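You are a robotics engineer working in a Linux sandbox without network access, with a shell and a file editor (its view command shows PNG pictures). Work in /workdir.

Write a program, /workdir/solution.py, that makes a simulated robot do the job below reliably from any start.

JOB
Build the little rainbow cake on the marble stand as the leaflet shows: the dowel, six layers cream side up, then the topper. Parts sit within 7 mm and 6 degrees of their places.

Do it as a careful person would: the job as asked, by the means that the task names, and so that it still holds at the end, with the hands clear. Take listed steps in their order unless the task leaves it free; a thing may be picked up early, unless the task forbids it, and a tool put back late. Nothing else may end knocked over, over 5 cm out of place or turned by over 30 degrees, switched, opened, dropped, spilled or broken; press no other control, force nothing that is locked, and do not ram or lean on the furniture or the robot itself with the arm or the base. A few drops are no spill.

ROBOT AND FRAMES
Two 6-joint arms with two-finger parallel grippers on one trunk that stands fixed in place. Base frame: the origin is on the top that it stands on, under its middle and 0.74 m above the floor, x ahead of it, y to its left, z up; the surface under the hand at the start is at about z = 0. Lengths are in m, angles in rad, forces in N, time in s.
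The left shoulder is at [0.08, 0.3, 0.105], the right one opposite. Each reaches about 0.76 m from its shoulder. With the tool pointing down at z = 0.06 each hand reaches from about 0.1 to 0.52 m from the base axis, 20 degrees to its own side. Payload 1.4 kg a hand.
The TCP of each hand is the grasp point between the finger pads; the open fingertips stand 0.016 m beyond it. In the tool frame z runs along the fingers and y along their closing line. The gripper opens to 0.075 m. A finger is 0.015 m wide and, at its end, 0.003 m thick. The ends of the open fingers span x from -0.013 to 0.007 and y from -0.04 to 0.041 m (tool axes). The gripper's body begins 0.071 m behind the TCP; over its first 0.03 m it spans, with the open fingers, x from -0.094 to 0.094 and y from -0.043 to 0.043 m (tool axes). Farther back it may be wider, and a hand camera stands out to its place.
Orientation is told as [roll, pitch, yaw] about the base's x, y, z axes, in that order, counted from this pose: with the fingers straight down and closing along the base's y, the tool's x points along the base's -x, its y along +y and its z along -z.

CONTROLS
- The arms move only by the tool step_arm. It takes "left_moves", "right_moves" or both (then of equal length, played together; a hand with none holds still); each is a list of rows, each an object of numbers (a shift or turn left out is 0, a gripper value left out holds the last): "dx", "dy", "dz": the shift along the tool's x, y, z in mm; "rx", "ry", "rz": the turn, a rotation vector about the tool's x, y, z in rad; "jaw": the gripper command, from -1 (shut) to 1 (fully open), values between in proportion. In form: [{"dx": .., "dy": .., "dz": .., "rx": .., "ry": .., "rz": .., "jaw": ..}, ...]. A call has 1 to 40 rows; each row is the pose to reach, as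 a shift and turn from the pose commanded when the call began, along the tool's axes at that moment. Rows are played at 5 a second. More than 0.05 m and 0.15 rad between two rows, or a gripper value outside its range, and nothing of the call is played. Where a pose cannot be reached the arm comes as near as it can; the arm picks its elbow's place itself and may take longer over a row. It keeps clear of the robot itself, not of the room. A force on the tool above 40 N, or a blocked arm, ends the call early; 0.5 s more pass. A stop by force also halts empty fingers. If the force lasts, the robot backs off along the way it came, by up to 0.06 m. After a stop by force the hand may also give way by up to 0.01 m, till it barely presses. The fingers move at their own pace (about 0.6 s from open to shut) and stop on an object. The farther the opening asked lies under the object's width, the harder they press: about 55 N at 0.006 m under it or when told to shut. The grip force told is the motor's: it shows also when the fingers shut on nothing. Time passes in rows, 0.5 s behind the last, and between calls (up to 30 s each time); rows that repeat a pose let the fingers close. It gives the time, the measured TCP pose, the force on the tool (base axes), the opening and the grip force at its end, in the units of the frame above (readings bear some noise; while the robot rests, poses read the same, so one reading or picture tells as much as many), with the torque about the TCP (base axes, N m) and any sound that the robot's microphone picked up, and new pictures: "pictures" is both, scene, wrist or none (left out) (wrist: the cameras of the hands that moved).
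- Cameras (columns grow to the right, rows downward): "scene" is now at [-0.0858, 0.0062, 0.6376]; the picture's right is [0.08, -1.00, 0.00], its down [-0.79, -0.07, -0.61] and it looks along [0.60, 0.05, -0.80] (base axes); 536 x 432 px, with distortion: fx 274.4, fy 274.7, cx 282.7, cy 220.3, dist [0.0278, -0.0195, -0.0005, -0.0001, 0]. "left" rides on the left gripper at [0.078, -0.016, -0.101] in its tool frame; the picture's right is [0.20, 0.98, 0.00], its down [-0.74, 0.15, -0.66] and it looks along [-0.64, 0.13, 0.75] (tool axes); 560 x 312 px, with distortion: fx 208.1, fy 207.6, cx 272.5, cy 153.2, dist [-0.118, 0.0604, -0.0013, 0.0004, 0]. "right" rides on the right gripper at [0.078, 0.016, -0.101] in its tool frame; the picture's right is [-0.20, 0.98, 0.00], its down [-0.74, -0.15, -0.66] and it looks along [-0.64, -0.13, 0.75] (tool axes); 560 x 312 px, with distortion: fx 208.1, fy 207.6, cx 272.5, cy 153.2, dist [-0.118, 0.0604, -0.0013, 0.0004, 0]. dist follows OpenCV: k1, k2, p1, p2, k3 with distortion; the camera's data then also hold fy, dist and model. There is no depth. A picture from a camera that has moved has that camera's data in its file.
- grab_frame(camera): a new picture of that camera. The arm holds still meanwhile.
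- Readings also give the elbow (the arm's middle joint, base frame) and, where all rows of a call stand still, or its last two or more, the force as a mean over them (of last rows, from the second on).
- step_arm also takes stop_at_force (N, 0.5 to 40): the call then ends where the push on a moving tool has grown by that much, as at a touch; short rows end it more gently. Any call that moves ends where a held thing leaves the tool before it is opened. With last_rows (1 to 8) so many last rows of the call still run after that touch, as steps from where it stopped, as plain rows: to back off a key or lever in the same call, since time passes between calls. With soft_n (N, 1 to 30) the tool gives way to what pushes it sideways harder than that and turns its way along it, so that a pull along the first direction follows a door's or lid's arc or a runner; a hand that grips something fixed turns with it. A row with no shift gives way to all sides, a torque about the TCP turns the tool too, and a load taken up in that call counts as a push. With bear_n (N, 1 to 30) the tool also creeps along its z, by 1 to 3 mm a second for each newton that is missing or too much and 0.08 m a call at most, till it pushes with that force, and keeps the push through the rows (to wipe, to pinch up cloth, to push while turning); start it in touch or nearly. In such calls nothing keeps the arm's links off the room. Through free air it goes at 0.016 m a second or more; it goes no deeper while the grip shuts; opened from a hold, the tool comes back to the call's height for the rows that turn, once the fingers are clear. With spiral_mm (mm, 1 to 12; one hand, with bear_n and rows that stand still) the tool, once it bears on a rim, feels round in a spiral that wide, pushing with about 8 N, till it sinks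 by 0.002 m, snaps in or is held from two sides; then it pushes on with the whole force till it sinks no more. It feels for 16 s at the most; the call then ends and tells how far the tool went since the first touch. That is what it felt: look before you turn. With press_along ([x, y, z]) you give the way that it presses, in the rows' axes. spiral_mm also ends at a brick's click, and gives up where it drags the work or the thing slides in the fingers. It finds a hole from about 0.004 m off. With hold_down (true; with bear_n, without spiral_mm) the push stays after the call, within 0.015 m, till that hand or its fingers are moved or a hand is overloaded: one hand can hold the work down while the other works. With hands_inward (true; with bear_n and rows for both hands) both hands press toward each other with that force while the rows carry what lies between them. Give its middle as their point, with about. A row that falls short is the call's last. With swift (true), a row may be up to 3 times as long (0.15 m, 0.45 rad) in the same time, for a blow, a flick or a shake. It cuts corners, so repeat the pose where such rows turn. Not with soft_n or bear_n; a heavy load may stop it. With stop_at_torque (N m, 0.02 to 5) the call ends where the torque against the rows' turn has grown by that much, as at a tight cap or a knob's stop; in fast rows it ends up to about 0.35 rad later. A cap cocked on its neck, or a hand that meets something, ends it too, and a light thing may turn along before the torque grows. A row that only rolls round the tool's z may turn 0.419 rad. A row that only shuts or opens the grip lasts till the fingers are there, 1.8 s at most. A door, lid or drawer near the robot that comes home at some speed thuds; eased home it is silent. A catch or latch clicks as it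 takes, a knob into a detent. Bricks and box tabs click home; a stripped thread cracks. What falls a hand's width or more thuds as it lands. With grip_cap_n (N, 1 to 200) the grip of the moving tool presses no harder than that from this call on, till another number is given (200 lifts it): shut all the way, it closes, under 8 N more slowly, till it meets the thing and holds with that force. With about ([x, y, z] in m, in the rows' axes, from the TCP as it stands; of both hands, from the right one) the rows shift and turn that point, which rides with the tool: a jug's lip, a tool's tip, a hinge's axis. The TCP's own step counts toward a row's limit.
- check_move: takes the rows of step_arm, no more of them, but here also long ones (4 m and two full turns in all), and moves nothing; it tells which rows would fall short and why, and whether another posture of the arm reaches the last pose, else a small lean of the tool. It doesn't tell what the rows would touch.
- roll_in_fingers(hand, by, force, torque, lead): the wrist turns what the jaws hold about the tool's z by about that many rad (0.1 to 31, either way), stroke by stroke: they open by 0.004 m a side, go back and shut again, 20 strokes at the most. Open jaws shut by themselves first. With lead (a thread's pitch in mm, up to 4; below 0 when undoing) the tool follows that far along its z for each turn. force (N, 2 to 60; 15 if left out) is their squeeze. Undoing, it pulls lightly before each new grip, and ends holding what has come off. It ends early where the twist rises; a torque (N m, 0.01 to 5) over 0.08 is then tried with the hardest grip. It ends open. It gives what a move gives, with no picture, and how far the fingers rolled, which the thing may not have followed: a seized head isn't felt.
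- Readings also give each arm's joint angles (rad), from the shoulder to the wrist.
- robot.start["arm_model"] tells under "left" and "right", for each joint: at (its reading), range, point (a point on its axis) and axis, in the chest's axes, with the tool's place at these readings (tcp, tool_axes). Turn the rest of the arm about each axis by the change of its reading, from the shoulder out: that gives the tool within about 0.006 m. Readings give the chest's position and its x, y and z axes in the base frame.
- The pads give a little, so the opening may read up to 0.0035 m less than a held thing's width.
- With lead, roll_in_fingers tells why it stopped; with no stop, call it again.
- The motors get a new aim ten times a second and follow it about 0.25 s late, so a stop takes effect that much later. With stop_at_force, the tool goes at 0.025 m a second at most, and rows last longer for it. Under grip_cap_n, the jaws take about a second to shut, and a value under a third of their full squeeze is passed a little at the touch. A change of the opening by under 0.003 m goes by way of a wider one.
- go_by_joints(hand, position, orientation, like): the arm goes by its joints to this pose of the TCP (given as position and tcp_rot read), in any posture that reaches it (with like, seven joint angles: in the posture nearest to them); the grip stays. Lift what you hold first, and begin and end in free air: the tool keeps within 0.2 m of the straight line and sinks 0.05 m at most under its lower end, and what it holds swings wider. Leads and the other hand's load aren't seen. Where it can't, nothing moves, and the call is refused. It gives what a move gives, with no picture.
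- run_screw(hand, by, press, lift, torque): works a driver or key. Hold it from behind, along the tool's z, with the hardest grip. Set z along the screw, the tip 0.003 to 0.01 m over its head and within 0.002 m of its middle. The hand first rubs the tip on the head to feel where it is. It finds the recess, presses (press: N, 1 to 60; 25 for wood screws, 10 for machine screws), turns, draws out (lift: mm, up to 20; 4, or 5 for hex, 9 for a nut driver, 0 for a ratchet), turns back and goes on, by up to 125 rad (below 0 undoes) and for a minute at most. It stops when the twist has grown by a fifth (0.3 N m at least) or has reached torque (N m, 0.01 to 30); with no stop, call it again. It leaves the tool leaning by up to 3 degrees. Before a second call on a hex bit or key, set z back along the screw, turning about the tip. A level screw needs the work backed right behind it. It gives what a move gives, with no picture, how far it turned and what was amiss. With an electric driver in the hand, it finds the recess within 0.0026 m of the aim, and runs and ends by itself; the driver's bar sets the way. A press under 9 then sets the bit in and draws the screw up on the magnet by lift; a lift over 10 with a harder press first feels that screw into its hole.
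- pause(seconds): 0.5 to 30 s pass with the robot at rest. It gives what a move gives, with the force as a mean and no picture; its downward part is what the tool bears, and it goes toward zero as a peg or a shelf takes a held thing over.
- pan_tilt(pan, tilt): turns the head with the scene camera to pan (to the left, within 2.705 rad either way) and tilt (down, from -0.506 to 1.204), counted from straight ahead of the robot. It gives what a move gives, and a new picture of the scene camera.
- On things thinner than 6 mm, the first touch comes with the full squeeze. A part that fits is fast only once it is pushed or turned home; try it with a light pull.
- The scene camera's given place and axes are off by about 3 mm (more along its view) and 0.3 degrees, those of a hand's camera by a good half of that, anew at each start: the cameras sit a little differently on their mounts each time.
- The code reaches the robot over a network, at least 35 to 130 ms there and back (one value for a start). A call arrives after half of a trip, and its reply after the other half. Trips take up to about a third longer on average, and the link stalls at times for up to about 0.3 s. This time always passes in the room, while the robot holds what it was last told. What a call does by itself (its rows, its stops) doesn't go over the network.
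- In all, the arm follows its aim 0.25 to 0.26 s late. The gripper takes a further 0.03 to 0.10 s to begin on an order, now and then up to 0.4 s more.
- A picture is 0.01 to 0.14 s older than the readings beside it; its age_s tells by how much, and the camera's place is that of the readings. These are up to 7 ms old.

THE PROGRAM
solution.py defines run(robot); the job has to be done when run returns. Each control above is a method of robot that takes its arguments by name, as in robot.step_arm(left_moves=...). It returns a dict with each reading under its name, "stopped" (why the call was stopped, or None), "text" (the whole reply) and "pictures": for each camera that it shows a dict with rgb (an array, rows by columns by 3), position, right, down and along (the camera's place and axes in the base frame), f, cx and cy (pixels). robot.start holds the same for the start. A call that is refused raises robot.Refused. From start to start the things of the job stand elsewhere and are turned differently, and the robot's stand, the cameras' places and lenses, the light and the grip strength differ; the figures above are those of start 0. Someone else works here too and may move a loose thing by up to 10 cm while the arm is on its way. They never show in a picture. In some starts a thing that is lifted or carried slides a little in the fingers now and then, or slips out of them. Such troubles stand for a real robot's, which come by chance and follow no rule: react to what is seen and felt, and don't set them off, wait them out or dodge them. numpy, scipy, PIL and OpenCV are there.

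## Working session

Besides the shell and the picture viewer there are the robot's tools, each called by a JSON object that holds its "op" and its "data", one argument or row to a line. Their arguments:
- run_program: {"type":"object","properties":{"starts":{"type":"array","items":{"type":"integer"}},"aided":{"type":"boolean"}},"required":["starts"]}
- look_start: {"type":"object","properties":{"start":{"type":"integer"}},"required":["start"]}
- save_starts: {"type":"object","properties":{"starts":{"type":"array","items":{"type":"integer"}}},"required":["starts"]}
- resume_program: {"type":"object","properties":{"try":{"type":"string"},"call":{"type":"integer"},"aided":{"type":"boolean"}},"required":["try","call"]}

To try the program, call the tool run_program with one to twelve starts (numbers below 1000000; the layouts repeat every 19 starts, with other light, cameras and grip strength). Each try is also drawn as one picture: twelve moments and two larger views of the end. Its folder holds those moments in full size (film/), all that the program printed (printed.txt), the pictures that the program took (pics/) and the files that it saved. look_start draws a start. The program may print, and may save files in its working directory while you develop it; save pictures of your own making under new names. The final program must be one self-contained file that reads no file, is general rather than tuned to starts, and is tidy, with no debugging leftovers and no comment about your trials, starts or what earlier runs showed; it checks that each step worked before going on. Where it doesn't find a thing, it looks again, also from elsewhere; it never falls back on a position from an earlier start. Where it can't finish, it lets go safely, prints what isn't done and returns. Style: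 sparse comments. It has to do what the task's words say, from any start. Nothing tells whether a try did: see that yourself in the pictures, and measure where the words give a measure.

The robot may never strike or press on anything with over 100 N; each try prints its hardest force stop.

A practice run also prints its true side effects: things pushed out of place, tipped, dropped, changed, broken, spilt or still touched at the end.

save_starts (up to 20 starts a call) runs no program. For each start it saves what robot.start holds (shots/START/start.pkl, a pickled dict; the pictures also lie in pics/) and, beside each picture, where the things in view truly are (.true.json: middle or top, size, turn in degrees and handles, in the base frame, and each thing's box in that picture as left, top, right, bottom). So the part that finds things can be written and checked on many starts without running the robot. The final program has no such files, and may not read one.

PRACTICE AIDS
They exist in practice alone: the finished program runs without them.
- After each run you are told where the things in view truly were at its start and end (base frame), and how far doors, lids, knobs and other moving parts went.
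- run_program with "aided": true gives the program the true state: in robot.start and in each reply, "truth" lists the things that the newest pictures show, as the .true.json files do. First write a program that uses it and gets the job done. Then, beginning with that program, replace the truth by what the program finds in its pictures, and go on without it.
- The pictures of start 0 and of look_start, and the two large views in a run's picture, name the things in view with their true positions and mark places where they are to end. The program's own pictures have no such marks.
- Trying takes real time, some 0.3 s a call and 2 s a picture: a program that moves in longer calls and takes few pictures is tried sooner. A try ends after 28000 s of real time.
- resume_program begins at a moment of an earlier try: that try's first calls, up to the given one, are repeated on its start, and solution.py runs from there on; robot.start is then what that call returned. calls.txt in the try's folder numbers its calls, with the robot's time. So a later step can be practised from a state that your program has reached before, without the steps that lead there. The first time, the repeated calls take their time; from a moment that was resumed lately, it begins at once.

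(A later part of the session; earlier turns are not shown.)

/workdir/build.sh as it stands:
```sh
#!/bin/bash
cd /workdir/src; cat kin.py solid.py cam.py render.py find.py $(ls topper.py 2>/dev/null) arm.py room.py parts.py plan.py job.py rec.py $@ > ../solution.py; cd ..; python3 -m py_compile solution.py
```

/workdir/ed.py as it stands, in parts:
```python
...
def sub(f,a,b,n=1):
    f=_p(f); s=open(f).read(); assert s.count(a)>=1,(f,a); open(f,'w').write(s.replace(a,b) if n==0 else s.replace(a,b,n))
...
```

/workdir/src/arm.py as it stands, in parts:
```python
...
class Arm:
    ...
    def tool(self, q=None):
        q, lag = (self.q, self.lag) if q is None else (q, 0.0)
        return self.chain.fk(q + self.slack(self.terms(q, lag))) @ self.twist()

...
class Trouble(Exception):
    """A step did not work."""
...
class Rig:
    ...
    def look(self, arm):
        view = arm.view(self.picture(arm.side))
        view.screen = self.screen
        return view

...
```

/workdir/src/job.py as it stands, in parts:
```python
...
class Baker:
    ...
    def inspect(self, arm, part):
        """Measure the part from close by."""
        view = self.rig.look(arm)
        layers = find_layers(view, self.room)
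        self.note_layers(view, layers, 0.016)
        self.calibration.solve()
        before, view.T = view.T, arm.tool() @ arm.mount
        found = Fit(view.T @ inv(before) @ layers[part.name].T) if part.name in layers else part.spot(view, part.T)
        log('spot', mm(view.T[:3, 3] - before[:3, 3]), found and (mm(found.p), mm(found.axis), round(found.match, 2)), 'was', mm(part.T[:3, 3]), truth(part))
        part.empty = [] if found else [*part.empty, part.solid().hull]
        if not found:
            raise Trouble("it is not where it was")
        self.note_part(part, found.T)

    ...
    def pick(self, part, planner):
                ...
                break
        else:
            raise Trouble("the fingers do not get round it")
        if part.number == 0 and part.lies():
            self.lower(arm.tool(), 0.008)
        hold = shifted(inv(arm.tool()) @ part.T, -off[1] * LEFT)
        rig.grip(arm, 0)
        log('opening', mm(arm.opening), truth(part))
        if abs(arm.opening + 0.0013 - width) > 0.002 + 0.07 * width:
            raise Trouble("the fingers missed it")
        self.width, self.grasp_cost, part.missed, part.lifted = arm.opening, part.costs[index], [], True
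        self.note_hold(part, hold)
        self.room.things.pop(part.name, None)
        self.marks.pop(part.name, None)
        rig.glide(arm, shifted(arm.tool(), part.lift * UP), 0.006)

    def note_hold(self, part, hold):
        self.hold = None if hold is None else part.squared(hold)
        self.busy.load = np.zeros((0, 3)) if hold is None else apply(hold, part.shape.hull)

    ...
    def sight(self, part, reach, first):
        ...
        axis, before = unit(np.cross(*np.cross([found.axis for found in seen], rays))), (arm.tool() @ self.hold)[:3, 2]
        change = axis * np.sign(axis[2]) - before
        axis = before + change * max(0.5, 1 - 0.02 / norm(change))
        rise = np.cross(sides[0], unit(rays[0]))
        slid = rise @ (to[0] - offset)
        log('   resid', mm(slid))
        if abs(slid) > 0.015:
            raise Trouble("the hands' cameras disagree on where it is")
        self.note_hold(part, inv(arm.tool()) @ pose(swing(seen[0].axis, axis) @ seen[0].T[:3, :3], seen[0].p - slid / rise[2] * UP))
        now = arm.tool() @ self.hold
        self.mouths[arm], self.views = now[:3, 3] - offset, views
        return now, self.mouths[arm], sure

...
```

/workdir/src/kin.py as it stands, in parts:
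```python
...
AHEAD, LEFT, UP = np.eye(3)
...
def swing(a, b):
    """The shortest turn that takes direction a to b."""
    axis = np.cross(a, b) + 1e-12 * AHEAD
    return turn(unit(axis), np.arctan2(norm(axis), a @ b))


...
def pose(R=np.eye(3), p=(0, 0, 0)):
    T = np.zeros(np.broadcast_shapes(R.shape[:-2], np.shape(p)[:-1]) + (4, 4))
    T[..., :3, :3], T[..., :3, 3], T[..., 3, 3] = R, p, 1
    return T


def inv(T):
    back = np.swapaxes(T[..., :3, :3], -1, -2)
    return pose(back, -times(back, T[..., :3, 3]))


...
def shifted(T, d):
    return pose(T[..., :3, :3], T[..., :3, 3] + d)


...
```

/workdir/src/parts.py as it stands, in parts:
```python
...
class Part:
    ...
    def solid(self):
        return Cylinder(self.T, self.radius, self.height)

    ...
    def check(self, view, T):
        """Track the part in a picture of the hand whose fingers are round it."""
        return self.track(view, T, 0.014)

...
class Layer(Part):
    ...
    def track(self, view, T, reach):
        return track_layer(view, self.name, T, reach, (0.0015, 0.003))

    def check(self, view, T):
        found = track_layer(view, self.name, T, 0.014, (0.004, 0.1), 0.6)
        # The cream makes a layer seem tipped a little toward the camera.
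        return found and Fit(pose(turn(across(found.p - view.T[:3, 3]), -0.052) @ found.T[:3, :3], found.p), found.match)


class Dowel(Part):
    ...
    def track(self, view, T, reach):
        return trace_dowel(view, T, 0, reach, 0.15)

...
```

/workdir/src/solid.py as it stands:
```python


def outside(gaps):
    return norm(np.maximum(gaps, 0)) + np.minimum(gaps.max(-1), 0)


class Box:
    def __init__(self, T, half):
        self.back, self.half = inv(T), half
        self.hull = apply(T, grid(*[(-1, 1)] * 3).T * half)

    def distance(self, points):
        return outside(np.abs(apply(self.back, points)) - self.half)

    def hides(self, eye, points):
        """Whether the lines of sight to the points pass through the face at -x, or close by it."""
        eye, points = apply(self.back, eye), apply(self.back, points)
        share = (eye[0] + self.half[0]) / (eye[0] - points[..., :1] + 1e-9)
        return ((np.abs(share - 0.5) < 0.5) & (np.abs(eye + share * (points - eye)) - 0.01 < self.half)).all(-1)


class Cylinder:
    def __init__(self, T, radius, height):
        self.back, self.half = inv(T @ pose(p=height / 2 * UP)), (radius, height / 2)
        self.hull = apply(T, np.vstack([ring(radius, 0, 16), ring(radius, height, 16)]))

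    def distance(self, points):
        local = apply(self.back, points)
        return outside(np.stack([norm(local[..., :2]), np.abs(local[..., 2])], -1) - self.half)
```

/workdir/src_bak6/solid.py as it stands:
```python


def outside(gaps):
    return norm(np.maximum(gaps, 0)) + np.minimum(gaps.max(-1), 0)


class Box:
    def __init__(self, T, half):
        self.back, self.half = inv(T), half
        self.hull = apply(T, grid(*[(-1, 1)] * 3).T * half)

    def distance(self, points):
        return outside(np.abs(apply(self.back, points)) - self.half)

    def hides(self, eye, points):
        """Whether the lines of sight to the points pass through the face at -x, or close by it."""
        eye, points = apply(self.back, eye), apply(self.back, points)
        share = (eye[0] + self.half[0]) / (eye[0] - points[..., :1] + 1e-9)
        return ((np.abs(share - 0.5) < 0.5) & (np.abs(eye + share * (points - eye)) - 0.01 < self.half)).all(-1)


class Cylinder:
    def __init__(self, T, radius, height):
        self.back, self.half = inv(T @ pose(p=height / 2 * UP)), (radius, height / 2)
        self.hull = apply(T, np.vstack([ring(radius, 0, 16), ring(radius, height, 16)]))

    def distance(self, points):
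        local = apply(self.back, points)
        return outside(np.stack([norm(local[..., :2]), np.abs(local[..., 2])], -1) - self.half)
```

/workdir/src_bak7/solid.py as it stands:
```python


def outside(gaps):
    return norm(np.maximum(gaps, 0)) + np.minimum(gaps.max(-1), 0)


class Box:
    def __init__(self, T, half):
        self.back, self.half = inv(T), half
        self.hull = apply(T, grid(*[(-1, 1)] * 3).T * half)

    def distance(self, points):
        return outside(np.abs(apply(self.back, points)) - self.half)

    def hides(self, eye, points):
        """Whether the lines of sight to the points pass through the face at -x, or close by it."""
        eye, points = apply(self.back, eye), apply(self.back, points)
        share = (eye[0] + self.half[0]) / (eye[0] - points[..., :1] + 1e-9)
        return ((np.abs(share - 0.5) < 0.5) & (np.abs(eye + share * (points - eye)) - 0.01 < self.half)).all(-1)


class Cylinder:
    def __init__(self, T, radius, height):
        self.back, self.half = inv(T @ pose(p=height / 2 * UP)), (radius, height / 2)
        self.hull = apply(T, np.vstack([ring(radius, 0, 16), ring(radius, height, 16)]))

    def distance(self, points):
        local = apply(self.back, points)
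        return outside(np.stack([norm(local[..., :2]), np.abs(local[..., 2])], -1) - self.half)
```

```bash
cd /workdir && cat src/find.py
```

```text
ORDER = ["purple", "blue", "green", "yellow", "orange", "red"]
# Logarithms of a sponge's colour over that of its cream, less their mean.
TINTS = {"purple": (0.03, -0.36, 0.33), "blue": (-0.40, -0.08, 0.48), "green": (-0.18, 0.39, -0.21),
         "yellow": (0.38, 0.27, -0.65), "orange": (0.58, 0.05, -0.63), "red": (0.63, -0.27, -0.36),
         "pink": (0.14, -0.16, 0.02), "brown": (0.24, 0.0, -0.24)}
CREAM_CAST = np.array([1.07, 1.01, 0.92])

BOARD = 0.008
BOARD_HALF, REST_HALF = np.array([0.37, 0.16, BOARD / 2]), np.array([0.06, 0.025, 0.019])
LAYER_R, LAYER_H, SPONGE_H, HOLE_R, BEADS, BEAD_RING = 0.028, 0.016, 0.0125, 0.006, 15, 0.0225
STAND_R, STAND_TOP, SOCKET = 0.075, 0.042, 0.0235
DOWEL_R, DOWEL_L, BORE_R = 0.005, 0.119, 0.0027
POLE = DOWEL_L - SOCKET
REST_TOP = 0.038
LEAFLET_W, LEAFLET_H, LEAFLET_SLOPE = 0.42, 0.265, 0.5

SPONGE = Lathe([(HOLE_R, 0), (LAYER_R, 0), (LAYER_R, SPONGE_H), (HOLE_R, SPONGE_H), (HOLE_R, 0), (0, 0)],
               [0, 0, 0, 2, 3])
CREAM_BAND = Lathe([(0.027, SPONGE_H), (0.026, 0.0147), (BEAD_RING, 0.0157), (0.019, 0.0147), (0.018, SPONGE_H)],
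                   [1] * 4)
CREAM = Balls(ring(BEAD_RING, 0.0128, BEADS), 0.0051, 0.0035, 1)


def pole(height):
    return Lathe([(DOWEL_R, 0), (DOWEL_R, height), (BORE_R, height), (0, height)], [4, 4, 5])


def layer_shape(cream, spike=0.0):
    return Shape([SPONGE, cream] + [pole(spike)] * (spike > 0), [(LAYER_R, 0), (LAYER_R, LAYER_H), (DOWEL_R, spike)],
                 LAYER_H / 2 * UP, ((1, 4), (0, 2), (), ()))


LAYER = layer_shape(CREAM_BAND)


class Plan:
    """A picture laid out flat on a level plane over the table."""
    CELL = 0.0025

    def __init__(self, view, z, hidden=False):
        x, y = np.meshgrid(np.arange(0, 0.74, self.CELL), np.arange(-0.62, 0.66, self.CELL), indexing="ij")
        self.points = np.stack([x, y, np.full_like(x, z)], -1)
        self.rgb = blur(sample(view, self.points), 0.8)
        self.seen = view.inside(view.project(self.points)) & (sample(view, self.points, (view.robot | hidden) * 1.0) < 0.5)
        if view.screen:
            self.seen &= ~view.screen.hides(view.T[:3, 3], self.points)

    def at(self, image, offsets):
        return np.stack([np.roll(image, -np.round(o[:2] / self.CELL).astype(int), (0, 1)) for o in np.array(offsets)])

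    def peaks(self, score, floor):
        i, j = np.nonzero((score == ndimage.maximum_filter(score, 15)) & (score > floor) & self.seen)
        return [(self.points[i[k], j[k]], score[i[k], j[k]]) for k in np.argsort(-score[i, j])]


def layer_spots(view):
    """Pale rings round coloured middles; a tilted layer's ring looks narrower."""
    plan = Plan(view, BOARD + SPONGE_H)
    pale, plain = np.log(plan.rgb.min(-1) + 20), -2 * saturation(plan.rgb)
    inner, *outer = (np.array([plan.at(x, ring(r, 0, 12)) for x in (pale, plain)]) for r in (0.0095, 0.0175, 0.022))
    step = (np.array(outer) - inner).min(1).max(0)
    return [p for p, _ in plan.peaks(blur(np.sort(step, 0)[1:5].mean(0), 1), 0.06)[:16]]


def colour_name(colours):
    """Which layer has these colours of side, cream and top; None if no layer has."""
    if not {0, 1, 2} <= set(colours) or saturation(colours[1]) > 0.42:
        return None
    shade = np.log(np.maximum(colours[0], 4) / np.maximum(colours[1], 4))
    tint = shade - shade.mean()
    name = max(TINTS, key=lambda n: unit(TINTS[n]) @ tint)
    if name in ("orange", "brown"):
        name = "brown" if shade.max() < -0.65 else "orange"
    if shade.mean() < 0 and unit(TINTS[name]) @ unit(tint) > 0.94 and norm(tint) > 0.55 * norm(TINTS[name]):
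        return name


def sponge_hues(name):
    """A function that tells how plain each pixel is and how much it has of this sponge's colour."""
    def hues(rgb):
        shares = np.log((np.abs(rgb) + 3) / CREAM_CAST) @ unit(np.array([TINTS[n] for n in ORDER])).T
        own, most = shares[..., ORDER.index(name)], np.maximum(shares.max(-1), 0.01)
        shade = np.minimum((own / norm(TINTS[name]) - 0.4) / 0.3, (own / most - 0.975) / 0.02)
        return np.clip([plainness(rgb), shade, 0 * shade], 0, 1)

    return hues


def fit_layer(view, T, loose, hidden=False, spike=0.0, rough=True):
    radius = LAYER_R * view.f[0] / norm(T[:3, 3] - view.T[:3, 3]) * rough
    found = fit(view, layer_shape(CREAM_BAND, spike), T, (3, 2) if radius > 30 else (2, 1) if radius > 18 else (1,), loose, hidden)
    if found.match > 0.4:
        beads = sample(view, apply(found.T, ring(0.0215, 0.015, 120))).min(-1)
        spin = turn(UP, -np.angle(np.fft.rfft(beads)[BEADS]) / BEADS)
        found = fit(view, layer_shape(CREAM, spike), found.T @ pose(spin), (1,), loose, hidden)
    return found


def find_layers(view, room, loose=(0.03, 0.2)):
    """The layers that lie cream side up, by name."""
    layers = {}
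    for p in layer_spots(view):
        found = fit_layer(view, pose(p=room.landing(view, p, SPONGE_H) - SPONGE_H * UP), loose)
        shown = found.axis[2] > 0.85 and sample(view, apply(found.T, LAYER.hull), view.robot * 1.0).mean() < 0.6
        name = shown and colour_name(found.colours)
        if name and found.match > 0.75:
            layers[name] = best_of([found, layers.get(name)])
    return layers


def find_stand(view, room):
    """The middle of the stand's top: pale and plain, with a round edge."""
    plan = Plan(view, STAND_TOP)
    grey = np.log(plan.rgb.mean(-1) + 10)
    warm = np.log((plan.rgb[..., 0] + 10) / (plan.rgb[..., 2] + 10))
    pale = (saturation(plan.rgb) < 0.25) & (plan.rgb.min(-1) > 90)
    inner, outer = ring(STAND_R - 0.004, 0, 36), ring(STAND_R + 0.004, 0, 36)
    edge = plan.at(grey, inner) - plan.at(grey, outer) + np.abs(plan.at(warm, inner) - plan.at(warm, outer))
    edge = np.where(plan.at(pale, inner), np.tanh(edge / 0.12), -0.5) * plan.at(plan.seen, outer)
    found = plan.peaks(edge.mean(0) * (room.off_board(plan.points) < 0), 0.62)
    return found and Fit(pose(p=found[0][0]), found[0][1])


def woodiness(rgb):
    red, green, blue = np.moveaxis(np.log(rgb + 10), -1, 0)
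    return np.clip((red - blue - 0.22) / 0.15, 0, 1) * (np.abs(green - 0.55 * red - 0.45 * blue) < 0.12)


def rectangle(x, y):
    corners = [(x, y, 0), (-x, y, 0), (-x, -y, 0), (x, -y, 0)]
    return np.vstack([np.linspace(corners[i - 1], corners[i], n)[1:-1] for i, n in enumerate((6, 12, 6, 12))])


def find_rest(view, hole):
    """Pose of the wooden block round the dowel's hole."""
    def contrast(T):
        inner, outer = (sample(view, apply(T, rectangle(*REST_HALF[:2] + grown))) for grown in (-0.005, 0.005))
        own = np.median(inner, 0)
        return np.mean(np.minimum(norm(outer - own), 30) - np.minimum(norm(inner - own), 45))

    return max((pose(turn(UP, a), hole + d) @ pose(p=0.03 * AHEAD) for a in circle(90)
                for d in np.vstack([np.zeros(3), ring(0.005, 0, 4)])), key=contrast) @ pose(p=-REST_HALF[2] * UP)


def find_standing_dowel(view, hidden):
    """Where a thin pale upright line rises from a wooden block."""
    plan = Plan(view, REST_TOP, hidden)
    pale = blur(np.log(np.where(view.robot, 150, view.rgb.min(-1)) + 10), 0.6)
    side, ups = across(plan.points - view.T[:3, 3]) * 0.011, along(UP, np.linspace(0.008, POLE - 0.008, 9))
    middle, *flanks = np.array([[sample(view, plan.points + up + k * side, pale) for up in ups] for k in (0, 1, -1)])
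    ridges = np.tanh(4 * np.maximum(middle - flanks, -0.1))
    foot = np.minimum(ridges[:, 1:3].min((0, 1)), np.tanh(4 * (middle[0] - sample(view, plan.points - 0.015 * UP, pale))))
    block = plan.at(woodiness(plan.rgb) * plan.seen, ring(0.018, 0, 12)).mean(0)
    found = plan.peaks((foot + ridges.min(0).mean(0) + ridges.max(0).mean(0)) / 3 * np.minimum(block / 0.7, 1), 0.58)
    return found and Fit(slide_to_foot(view, pose(p=found[0][0] - SOCKET * UP), REST_TOP), found[0][1])


def find_lying_dowel(view, room, hidden):
    """A thin pale line on the table that is not the board's edge; which end is which is left open."""
    plan, found = Plan(view, BOARD, hidden), []
    pale = np.log(plan.rgb.min(-1) + 10)
    likely = plan.seen * plainness(plan.rgb) * (np.abs(plan.points - 0.31 * AHEAD) < [0.25, 0.55, 1]).all(-1)
    likely *= np.abs(room.off_board(plan.points)) > 0.008
    for R in tipped(circle(45, np.pi), np.pi / 2, 0):
        ridge = np.tanh(8 * np.maximum(pale - plan.at(pale, along(R[:, 1], [-0.009, 0.009])).max(0), -0.04)) * likely
        score = plan.at(ridge, along(R[:, 2], np.linspace(-0.055, 0.055, 23))).mean(0)
        found += [Fit(pose(R, p - DOWEL_L / 2 * R[:, 2]), match) for p, match in plan.peaks(score, 0.3)[:1]]
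    return best_of(found)


def find_board(view):
    """Pose of the grey rectangle on the wood."""
    plan, found = Plan(view, BOARD / 2), []
    wood = (woodiness(plan.rgb) - 0.5) * plan.seen
    for R in turn(UP, np.radians(np.arange(78, 103, 1.5))):
        inner, outer = (plan.at(wood, rectangle(*BOARD_HALF[:2] + grown) @ R.T).mean(0) for grown in (-0.006, 0.006))
        found += [Fit(pose(R, p), score) for p, score in plan.peaks(blur(outer - inner, 1), 0.22)[:1]]
    return best_of(found)


def find_leaflet(view):
    """A solid for the leaflet, found by its lower edge: paper behind it, wood before and beside it."""
    plan = Plan(view, 0.002)
    wood = woodiness(plan.rgb)
    half = LEAFLET_W / 2
    edge = [((0, y), (-0.008, 0)) for y in np.linspace(-half, half, 15)]
    lean = LEAFLET_SLOPE * AHEAD + UP
    score = np.mean([np.diff(plan.at(wood, [np.subtract(p, n), np.add(p, n)]), axis=0)[0] for p, n in edge], 0)
    picture = woodiness(blur(view.rgb, 0.8))
    for height in (0.01, 0.03, 0.05):
        for y in (-half, half):
            out, within = (sample(view, plan.points + height * lean + [0, y * k, 0], picture) for k in (1.04, 0.96))
            score = score + (out - within) / 6
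    face = [height * lean + [0, y, 0] for height in (0.06, 0.14, 0.24) for y in np.linspace(-half, half, 5) * 0.9]
    score = score - 2 * np.mean([sample(view, plan.points + p, picture) for p in face], 0)
    score = score - (plan.points[..., 0] < 0.33)
    found = plan.peaks(blur(score.astype(np.float32), 1), 0.5)
    R, middle = turn(LEFT, np.arctan(LEAFLET_SLOPE)), LEAFLET_H / 2 * lean
    return found and Box(pose(R, found[0][0] + middle), [0.004, half, norm(middle)])


def masked(view, points):
    mask = np.zeros((view.h, view.w), np.uint8)
    corners = np.clip(view.project(points), -3000, 3000).round().astype(np.int32)
    return cv2.fillConvexPoly(mask, cv2.convexHull(corners), 1) > 0


STAND_HOLE = Shape([Lathe([(0.0062, 0), (0.0045, 0), (0, 0)], [0, 1])], [(0.0062, 0)])
BORE, BARE_TOP = (Shape([Lathe([(DOWEL_R, z), (DOWEL_R, 0), (BORE_R, 0), (0, 0)], [0, 0, 1])], [(DOWEL_R, z), (DOWEL_R, 0)])
                  for z in (-0.003, -0.02))
DOWEL = Shape([Lathe([(0, 0), (DOWEL_R, 0), (DOWEL_R, DOWEL_L), (0, DOWEL_L)], [0] * 3)],
              [(DOWEL_R, z) for z in np.linspace(0, DOWEL_L, 5)], DOWEL_L / 2 * UP)
STAND = Shape([Lathe([(STAND_R, -0.009), (STAND_R, 0), (HOLE_R, 0), (0, 0)], [0, 0, 1])], [(STAND_R, -0.009), (STAND_R, 0)])
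SPIKED_STAND = Shape([*STAND.parts, pole(POLE)], [(STAND_R, -0.009), (STAND_R, 0), (DOWEL_R, POLE)])


def trace_dowel(view, T, start, reach, tilt, hidden=False):
    """Move the dowel across the line of sight onto a pale, even stripe between two edges."""
    heights, cell = np.arange(start + 0.003, DOWEL_L - 0.002, 0.001), DOWEL_R / 10
    middle = apply(T, heights.mean() * UP)
    side = unit(np.cross(T[:3, 2], middle - view.T[:3, 3]))
    half = int((reach + 0.06 * tilt) / cell) + 16
    points = apply(T, along(UP, heights))[:, None] + along(side, np.arange(-half, half + 1) * cell)
    strip = sample(view, points)
    free = (sample(view, points, (view.robot | hidden) * 1.0) < 0.5) & view.inside(view.project(points))
    edge, rough = (norm(ndimage.gaussian_filter(np.log(strip + 10), (1.5, 1, 0), order)) for order in ((0, 1, 0), (1, 0, 0)))
    edge, rough = (edge / (ndimage.maximum_filter1d(edge, 11, 1) + 0.02) - 0.3) * free, rough / (rough + 0.05)
    unlike = ndimage.uniform_filter1d((rough + 4 * np.maximum(saturation(strip) - 0.2, 0)) * free, 13, axis=1)
    score = np.roll(edge, 10, 1) + np.roll(edge, -10, 1) - unlike
    offset = slope = 0.0
    for span, step, lean in ((reach, cell, np.arange(-tilt, tilt + 0.005, 0.01)), (cell, cell / 5, np.linspace(-0.008, 0.008, 9))):
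        offsets, slopes = grid(offset + np.arange(-span, span + step / 2, step), slope + lean)
        columns = half + (offsets[:, None] + slopes[:, None] * (heights - heights.mean())) / cell
        scores = ndimage.map_coordinates(score, np.broadcast_arrays(np.arange(len(heights)), columns), order=2).sum(1)
        scores /= max(free.mean(1).sum(), 5)
        best = (scores - 0.05 * (offsets / reach) ** 2 - 0.05 * (slopes / tilt) ** 2).argmax()
        offset, slope = offsets[best], slopes[best]
    R = swing(T[:3, 2], T[:3, 2] + slope * side) @ T[:3, :3]
    return Fit(pose(R, middle + offset * side - heights.mean() * R[:, 2]), match=scores[best])


def slide_to_foot(view, T, level):
    """Move a standing dowel along the line of sight till it meets the wood at that level."""
    foot = apply(T, (level - T[2, 3]) * UP)
    near = unit((view.T[:3, 3] - foot) * [1, 1, 0]) * (DOWEL_R + 0.0012)
    points = foot + near + along(UP, np.arange(-0.025, 0.025, 0.0005))
    shown = ndimage.binary_erosion(view.inside(view.project(points)), iterations=6)
    step = ndimage.gaussian_filter1d(saturation(sample(view, points)), 3, order=1) * shown
    if step.min() * norm(view.T[:3, 3] - foot) > -0.0022:
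        return T
    return shifted(T, view.at_height(view.project(points[step.argmin()]), level) - near - foot)


def slide_to_end(view, T):
    """Move a hanging dowel along its length to the first edge across it."""
    near = unit((view.T[:3, 3] - T[:3, 3]) * [1, 1, 0]) * 0.8 * DOWEL_R
    shifts = along(T[:3, 2], np.arange(0.018, -0.022, -0.0005))
    points = (T[:3, 3] + near + shifts)[:, None] + along(np.cross(near, UP), np.linspace(-0.55, 0.55, 5))
    edge = norm(ndimage.gaussian_filter1d(np.log(sample(view, points) + 10).mean(1), 2, 0, 1))
    ends = np.flatnonzero((edge == ndimage.maximum_filter1d(edge, 7)) & (edge > max(0.014, 3 * np.percentile(edge, 25))))
    ends = ends[ends <= ends[:1].sum() + 17]
    return shifted(T, shifts[ends[edge[ends] > 0.4 * edge[ends].max()][0]]) if len(ends) else T


def laid_level(view, T, z):
    """Move both ends of the dowel along their lines of sight to that height."""
    foot, top = view.at_height(view.project(apply(T, along(UP, [0, DOWEL_L]))), z)
    R = tipped(angle_about(UP, AHEAD, top - foot), np.pi / 2, 0)
    return pose(R, (foot + top - DOWEL_L * R[:, 2]) / 2)


def bore_darkness(view, T):
    """How much darker than its rim the middle of the dowel's upper end is."""
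    steps = np.linspace(-0.002, 0.002, 9)
    places = grid(steps, steps, DOWEL_L + np.arange(-0.025, 0.025, 0.001)).T
    rim, hole = (np.log(sample(view, apply(T, places[:, None] + ring(r, 0, 12))).mean(-1) + 10) for r in (0.0039, 0.0007))
    return (np.sort(rim)[:, :4].mean(-1) - hole.mean(-1)).max()


def track_layer(view, name, T, reach, loose, nod=0.0, hidden=False, spike=0.0):
    hues = sponge_hues(name)
    guess = guess_near(view, layer_shape(CREAM_BAND, spike), hues, T, reach, 0, nod, hidden)
    for rough in (False, True) * bool(guess.match > 30):
        found = fit_layer(view, guess.T, loose, hidden, spike, rough)
        if found.match > 0.6 and hues(found.colours.get(0, CREAM_CAST))[1]:
            return found


def find_socket(view, near, reach, hidden):
    """A dark spot that has the stand's edge round it."""
    ray, steps = unit(near - view.T[:3, 3]), np.arange(-reach, reach, 0.0005)
    places = near + along(across(ray), steps) + along(np.cross(across(ray), ray), steps)[:, None]
    rim, hole = (np.log(sample(view, places[:, :, None] + ring(k * HOLE_R, 0, 12)) + 10) for k in (1.45, 0.4))
    dark = np.sort(rim.min(-1))[..., :8].mean(-1) - hole.max(-1).mean(-1) - sample(view, places, view.robot * 1.0)
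    peaks = (dark == ndimage.maximum_filter(dark, 9)) & (dark > 0.1)
    best = best_of([Fit(pose(p=p), min(depth, 0.5) / 2 + edge.match) for p, depth in zip(places[peaks], dark[peaks])
                    for edge in seek(view, STAND, pose(p=p), 0.002, hidden)], 0.2)
    found = best and fit(view, STAND_HOLE, best.T, (1,), ([0.003, 0.003, 1e-4], 1e-3), hidden)
    return found and Fit(pose(p=view.at_height(view.project(found.p), near[2])), found.match)


def fit_top(view, shape, top, loose, hidden):
    """Move the dowel's upper end, across the line of sight only, to where the picture shows it."""
    found, eye = fit(view, shape, pose(p=top), (1,), (loose, 1e-3), hidden), view.T[:3, 3]
    return eye + unit(found.p - eye) * norm(top - eye) if found.match > 0.3 else top


def find_bare_top(view, near, reach, hidden):
    guess = best_of(seek(view, SPIKED_STAND, pose(p=near - POLE * UP), reach, hidden), 0.06)
    if guess:
        top = guess.p + POLE * UP
        if not sample(view, top[None], (view.robot | hidden) * 1.0):
            return Fit(pose(p=fit_top(view, BARE_TOP, top, 0.002, hidden)), guess.match)
        return Fit(pose(p=near if norm(top - near) < 0.006 else top), guess.match)


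def find_mouth(view, count, near, reach, hidden=False):
    """What takes the next part once so many are in place: the stand's hole or the dowel's upper end."""
    if count == 0:
        return find_socket(view, near, reach, hidden)
    bare, down = POLE - (count - 1) * LAYER_H, pose(p=-DOWEL_L * UP)
    if count == 1:
        top = find_bare_top(view, near, reach, hidden)
    else:
        spike = bare + LAYER_H
        below = track_layer(view, ORDER[count - 2], pose(p=near - spike * UP), reach, (0.006, 0.006), 0, hidden, spike)
        top = below and Fit(below.T @ pose(p=spike * UP), below.match)
    if top and count > len(ORDER):
        over_cream = unit(view.T[:3, 3] - top.p)[2] > 0.2
        return Fit(pose(p=fit_top(view, BORE, top.p, [0.001, 0.001, 0.0003], hidden)), top.match) if over_cream else top
    return top and Fit(trace_dowel(view, top.T @ down, DOWEL_L - bare, 0.003, 0.03, hidden).T @ inv(down), top.match)
```

```bash
cd /workdir && cp -r src src_bak8 && cat ed.py && python3 - <<'E'
from ed import *
sub('job','''        view = self.rig.look(arm)
        found = part.check(view, arm.tool() @ self.hold)
        yield view, found
        view = self.rig.look(watcher)
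        yield view, part.track(view, shifted(found.T, self.mouths[watcher] - self.mouths[arm]), reach)''','''        view, shift = self.rig.look(arm), self.mouths[watcher] - self.mouths[arm]
        found = part.check(view, arm.tool() @ self.hold)
        yield view, found
        view = self.rig.look(watcher)
        yield view, part.track(view, shifted(found.T, shift), reach)''')
sub('job','''        self.note_hold(part, inv(arm.tool()) @ pose(swing(seen[0].axis, axis) @ seen[0].T[:3, :3], seen[0].p - slid / rise[2] * UP))
''','''        # The topper is too small to tell its own distance from the camera.
        end = mouths[0].p + offset if sure and part is self.parts[-1] else seen[0].p - slid / rise[2] * UP
        self.note_hold(part, inv(arm.tool()) @ pose(swing(seen[0].axis, axis) @ seen[0].T[:3, :3], end))
''')
sub('job','''        part.empty = [] if found else [*part.empty, part.solid().hull]
        if not found:
            raise''','''        if not found:
            part.empty.append(part.solid().hull)
            raise''')
sub('job','''0.07 * width:
            raise Trouble("the fingers missed it")
        self.width, self.grasp_cost, part.missed, part.lifted = arm.opening, part.costs[index], [], True
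''','''0.07 * width:
            part.empty += [part.solid().hull] * (arm.opening < 0.002)
            raise Trouble("the fingers missed it")
        self.width, self.grasp_cost = arm.opening, part.costs[index]
        part.missed, part.empty, part.lifted = [], [], True
''')
E
./build.sh && echo ok
```

```text
def _p(f): return f if '.' in f else f'src/{f}.py'
def sub(f,a,b,n=1):
    f=_p(f); s=open(f).read(); assert s.count(a)>=1,(f,a); open(f,'w').write(s.replace(a,b) if n==0 else s.replace(a,b,n))
def cut(f,start,end=None,new=''):
    f=_p(f); s=open(f).read(); i=s.index(start); j=s.index(end,i+1) if end else len(s)
    open(f,'w').write(s[:i]+new+s[j:]); return s[i:j]
ok
```

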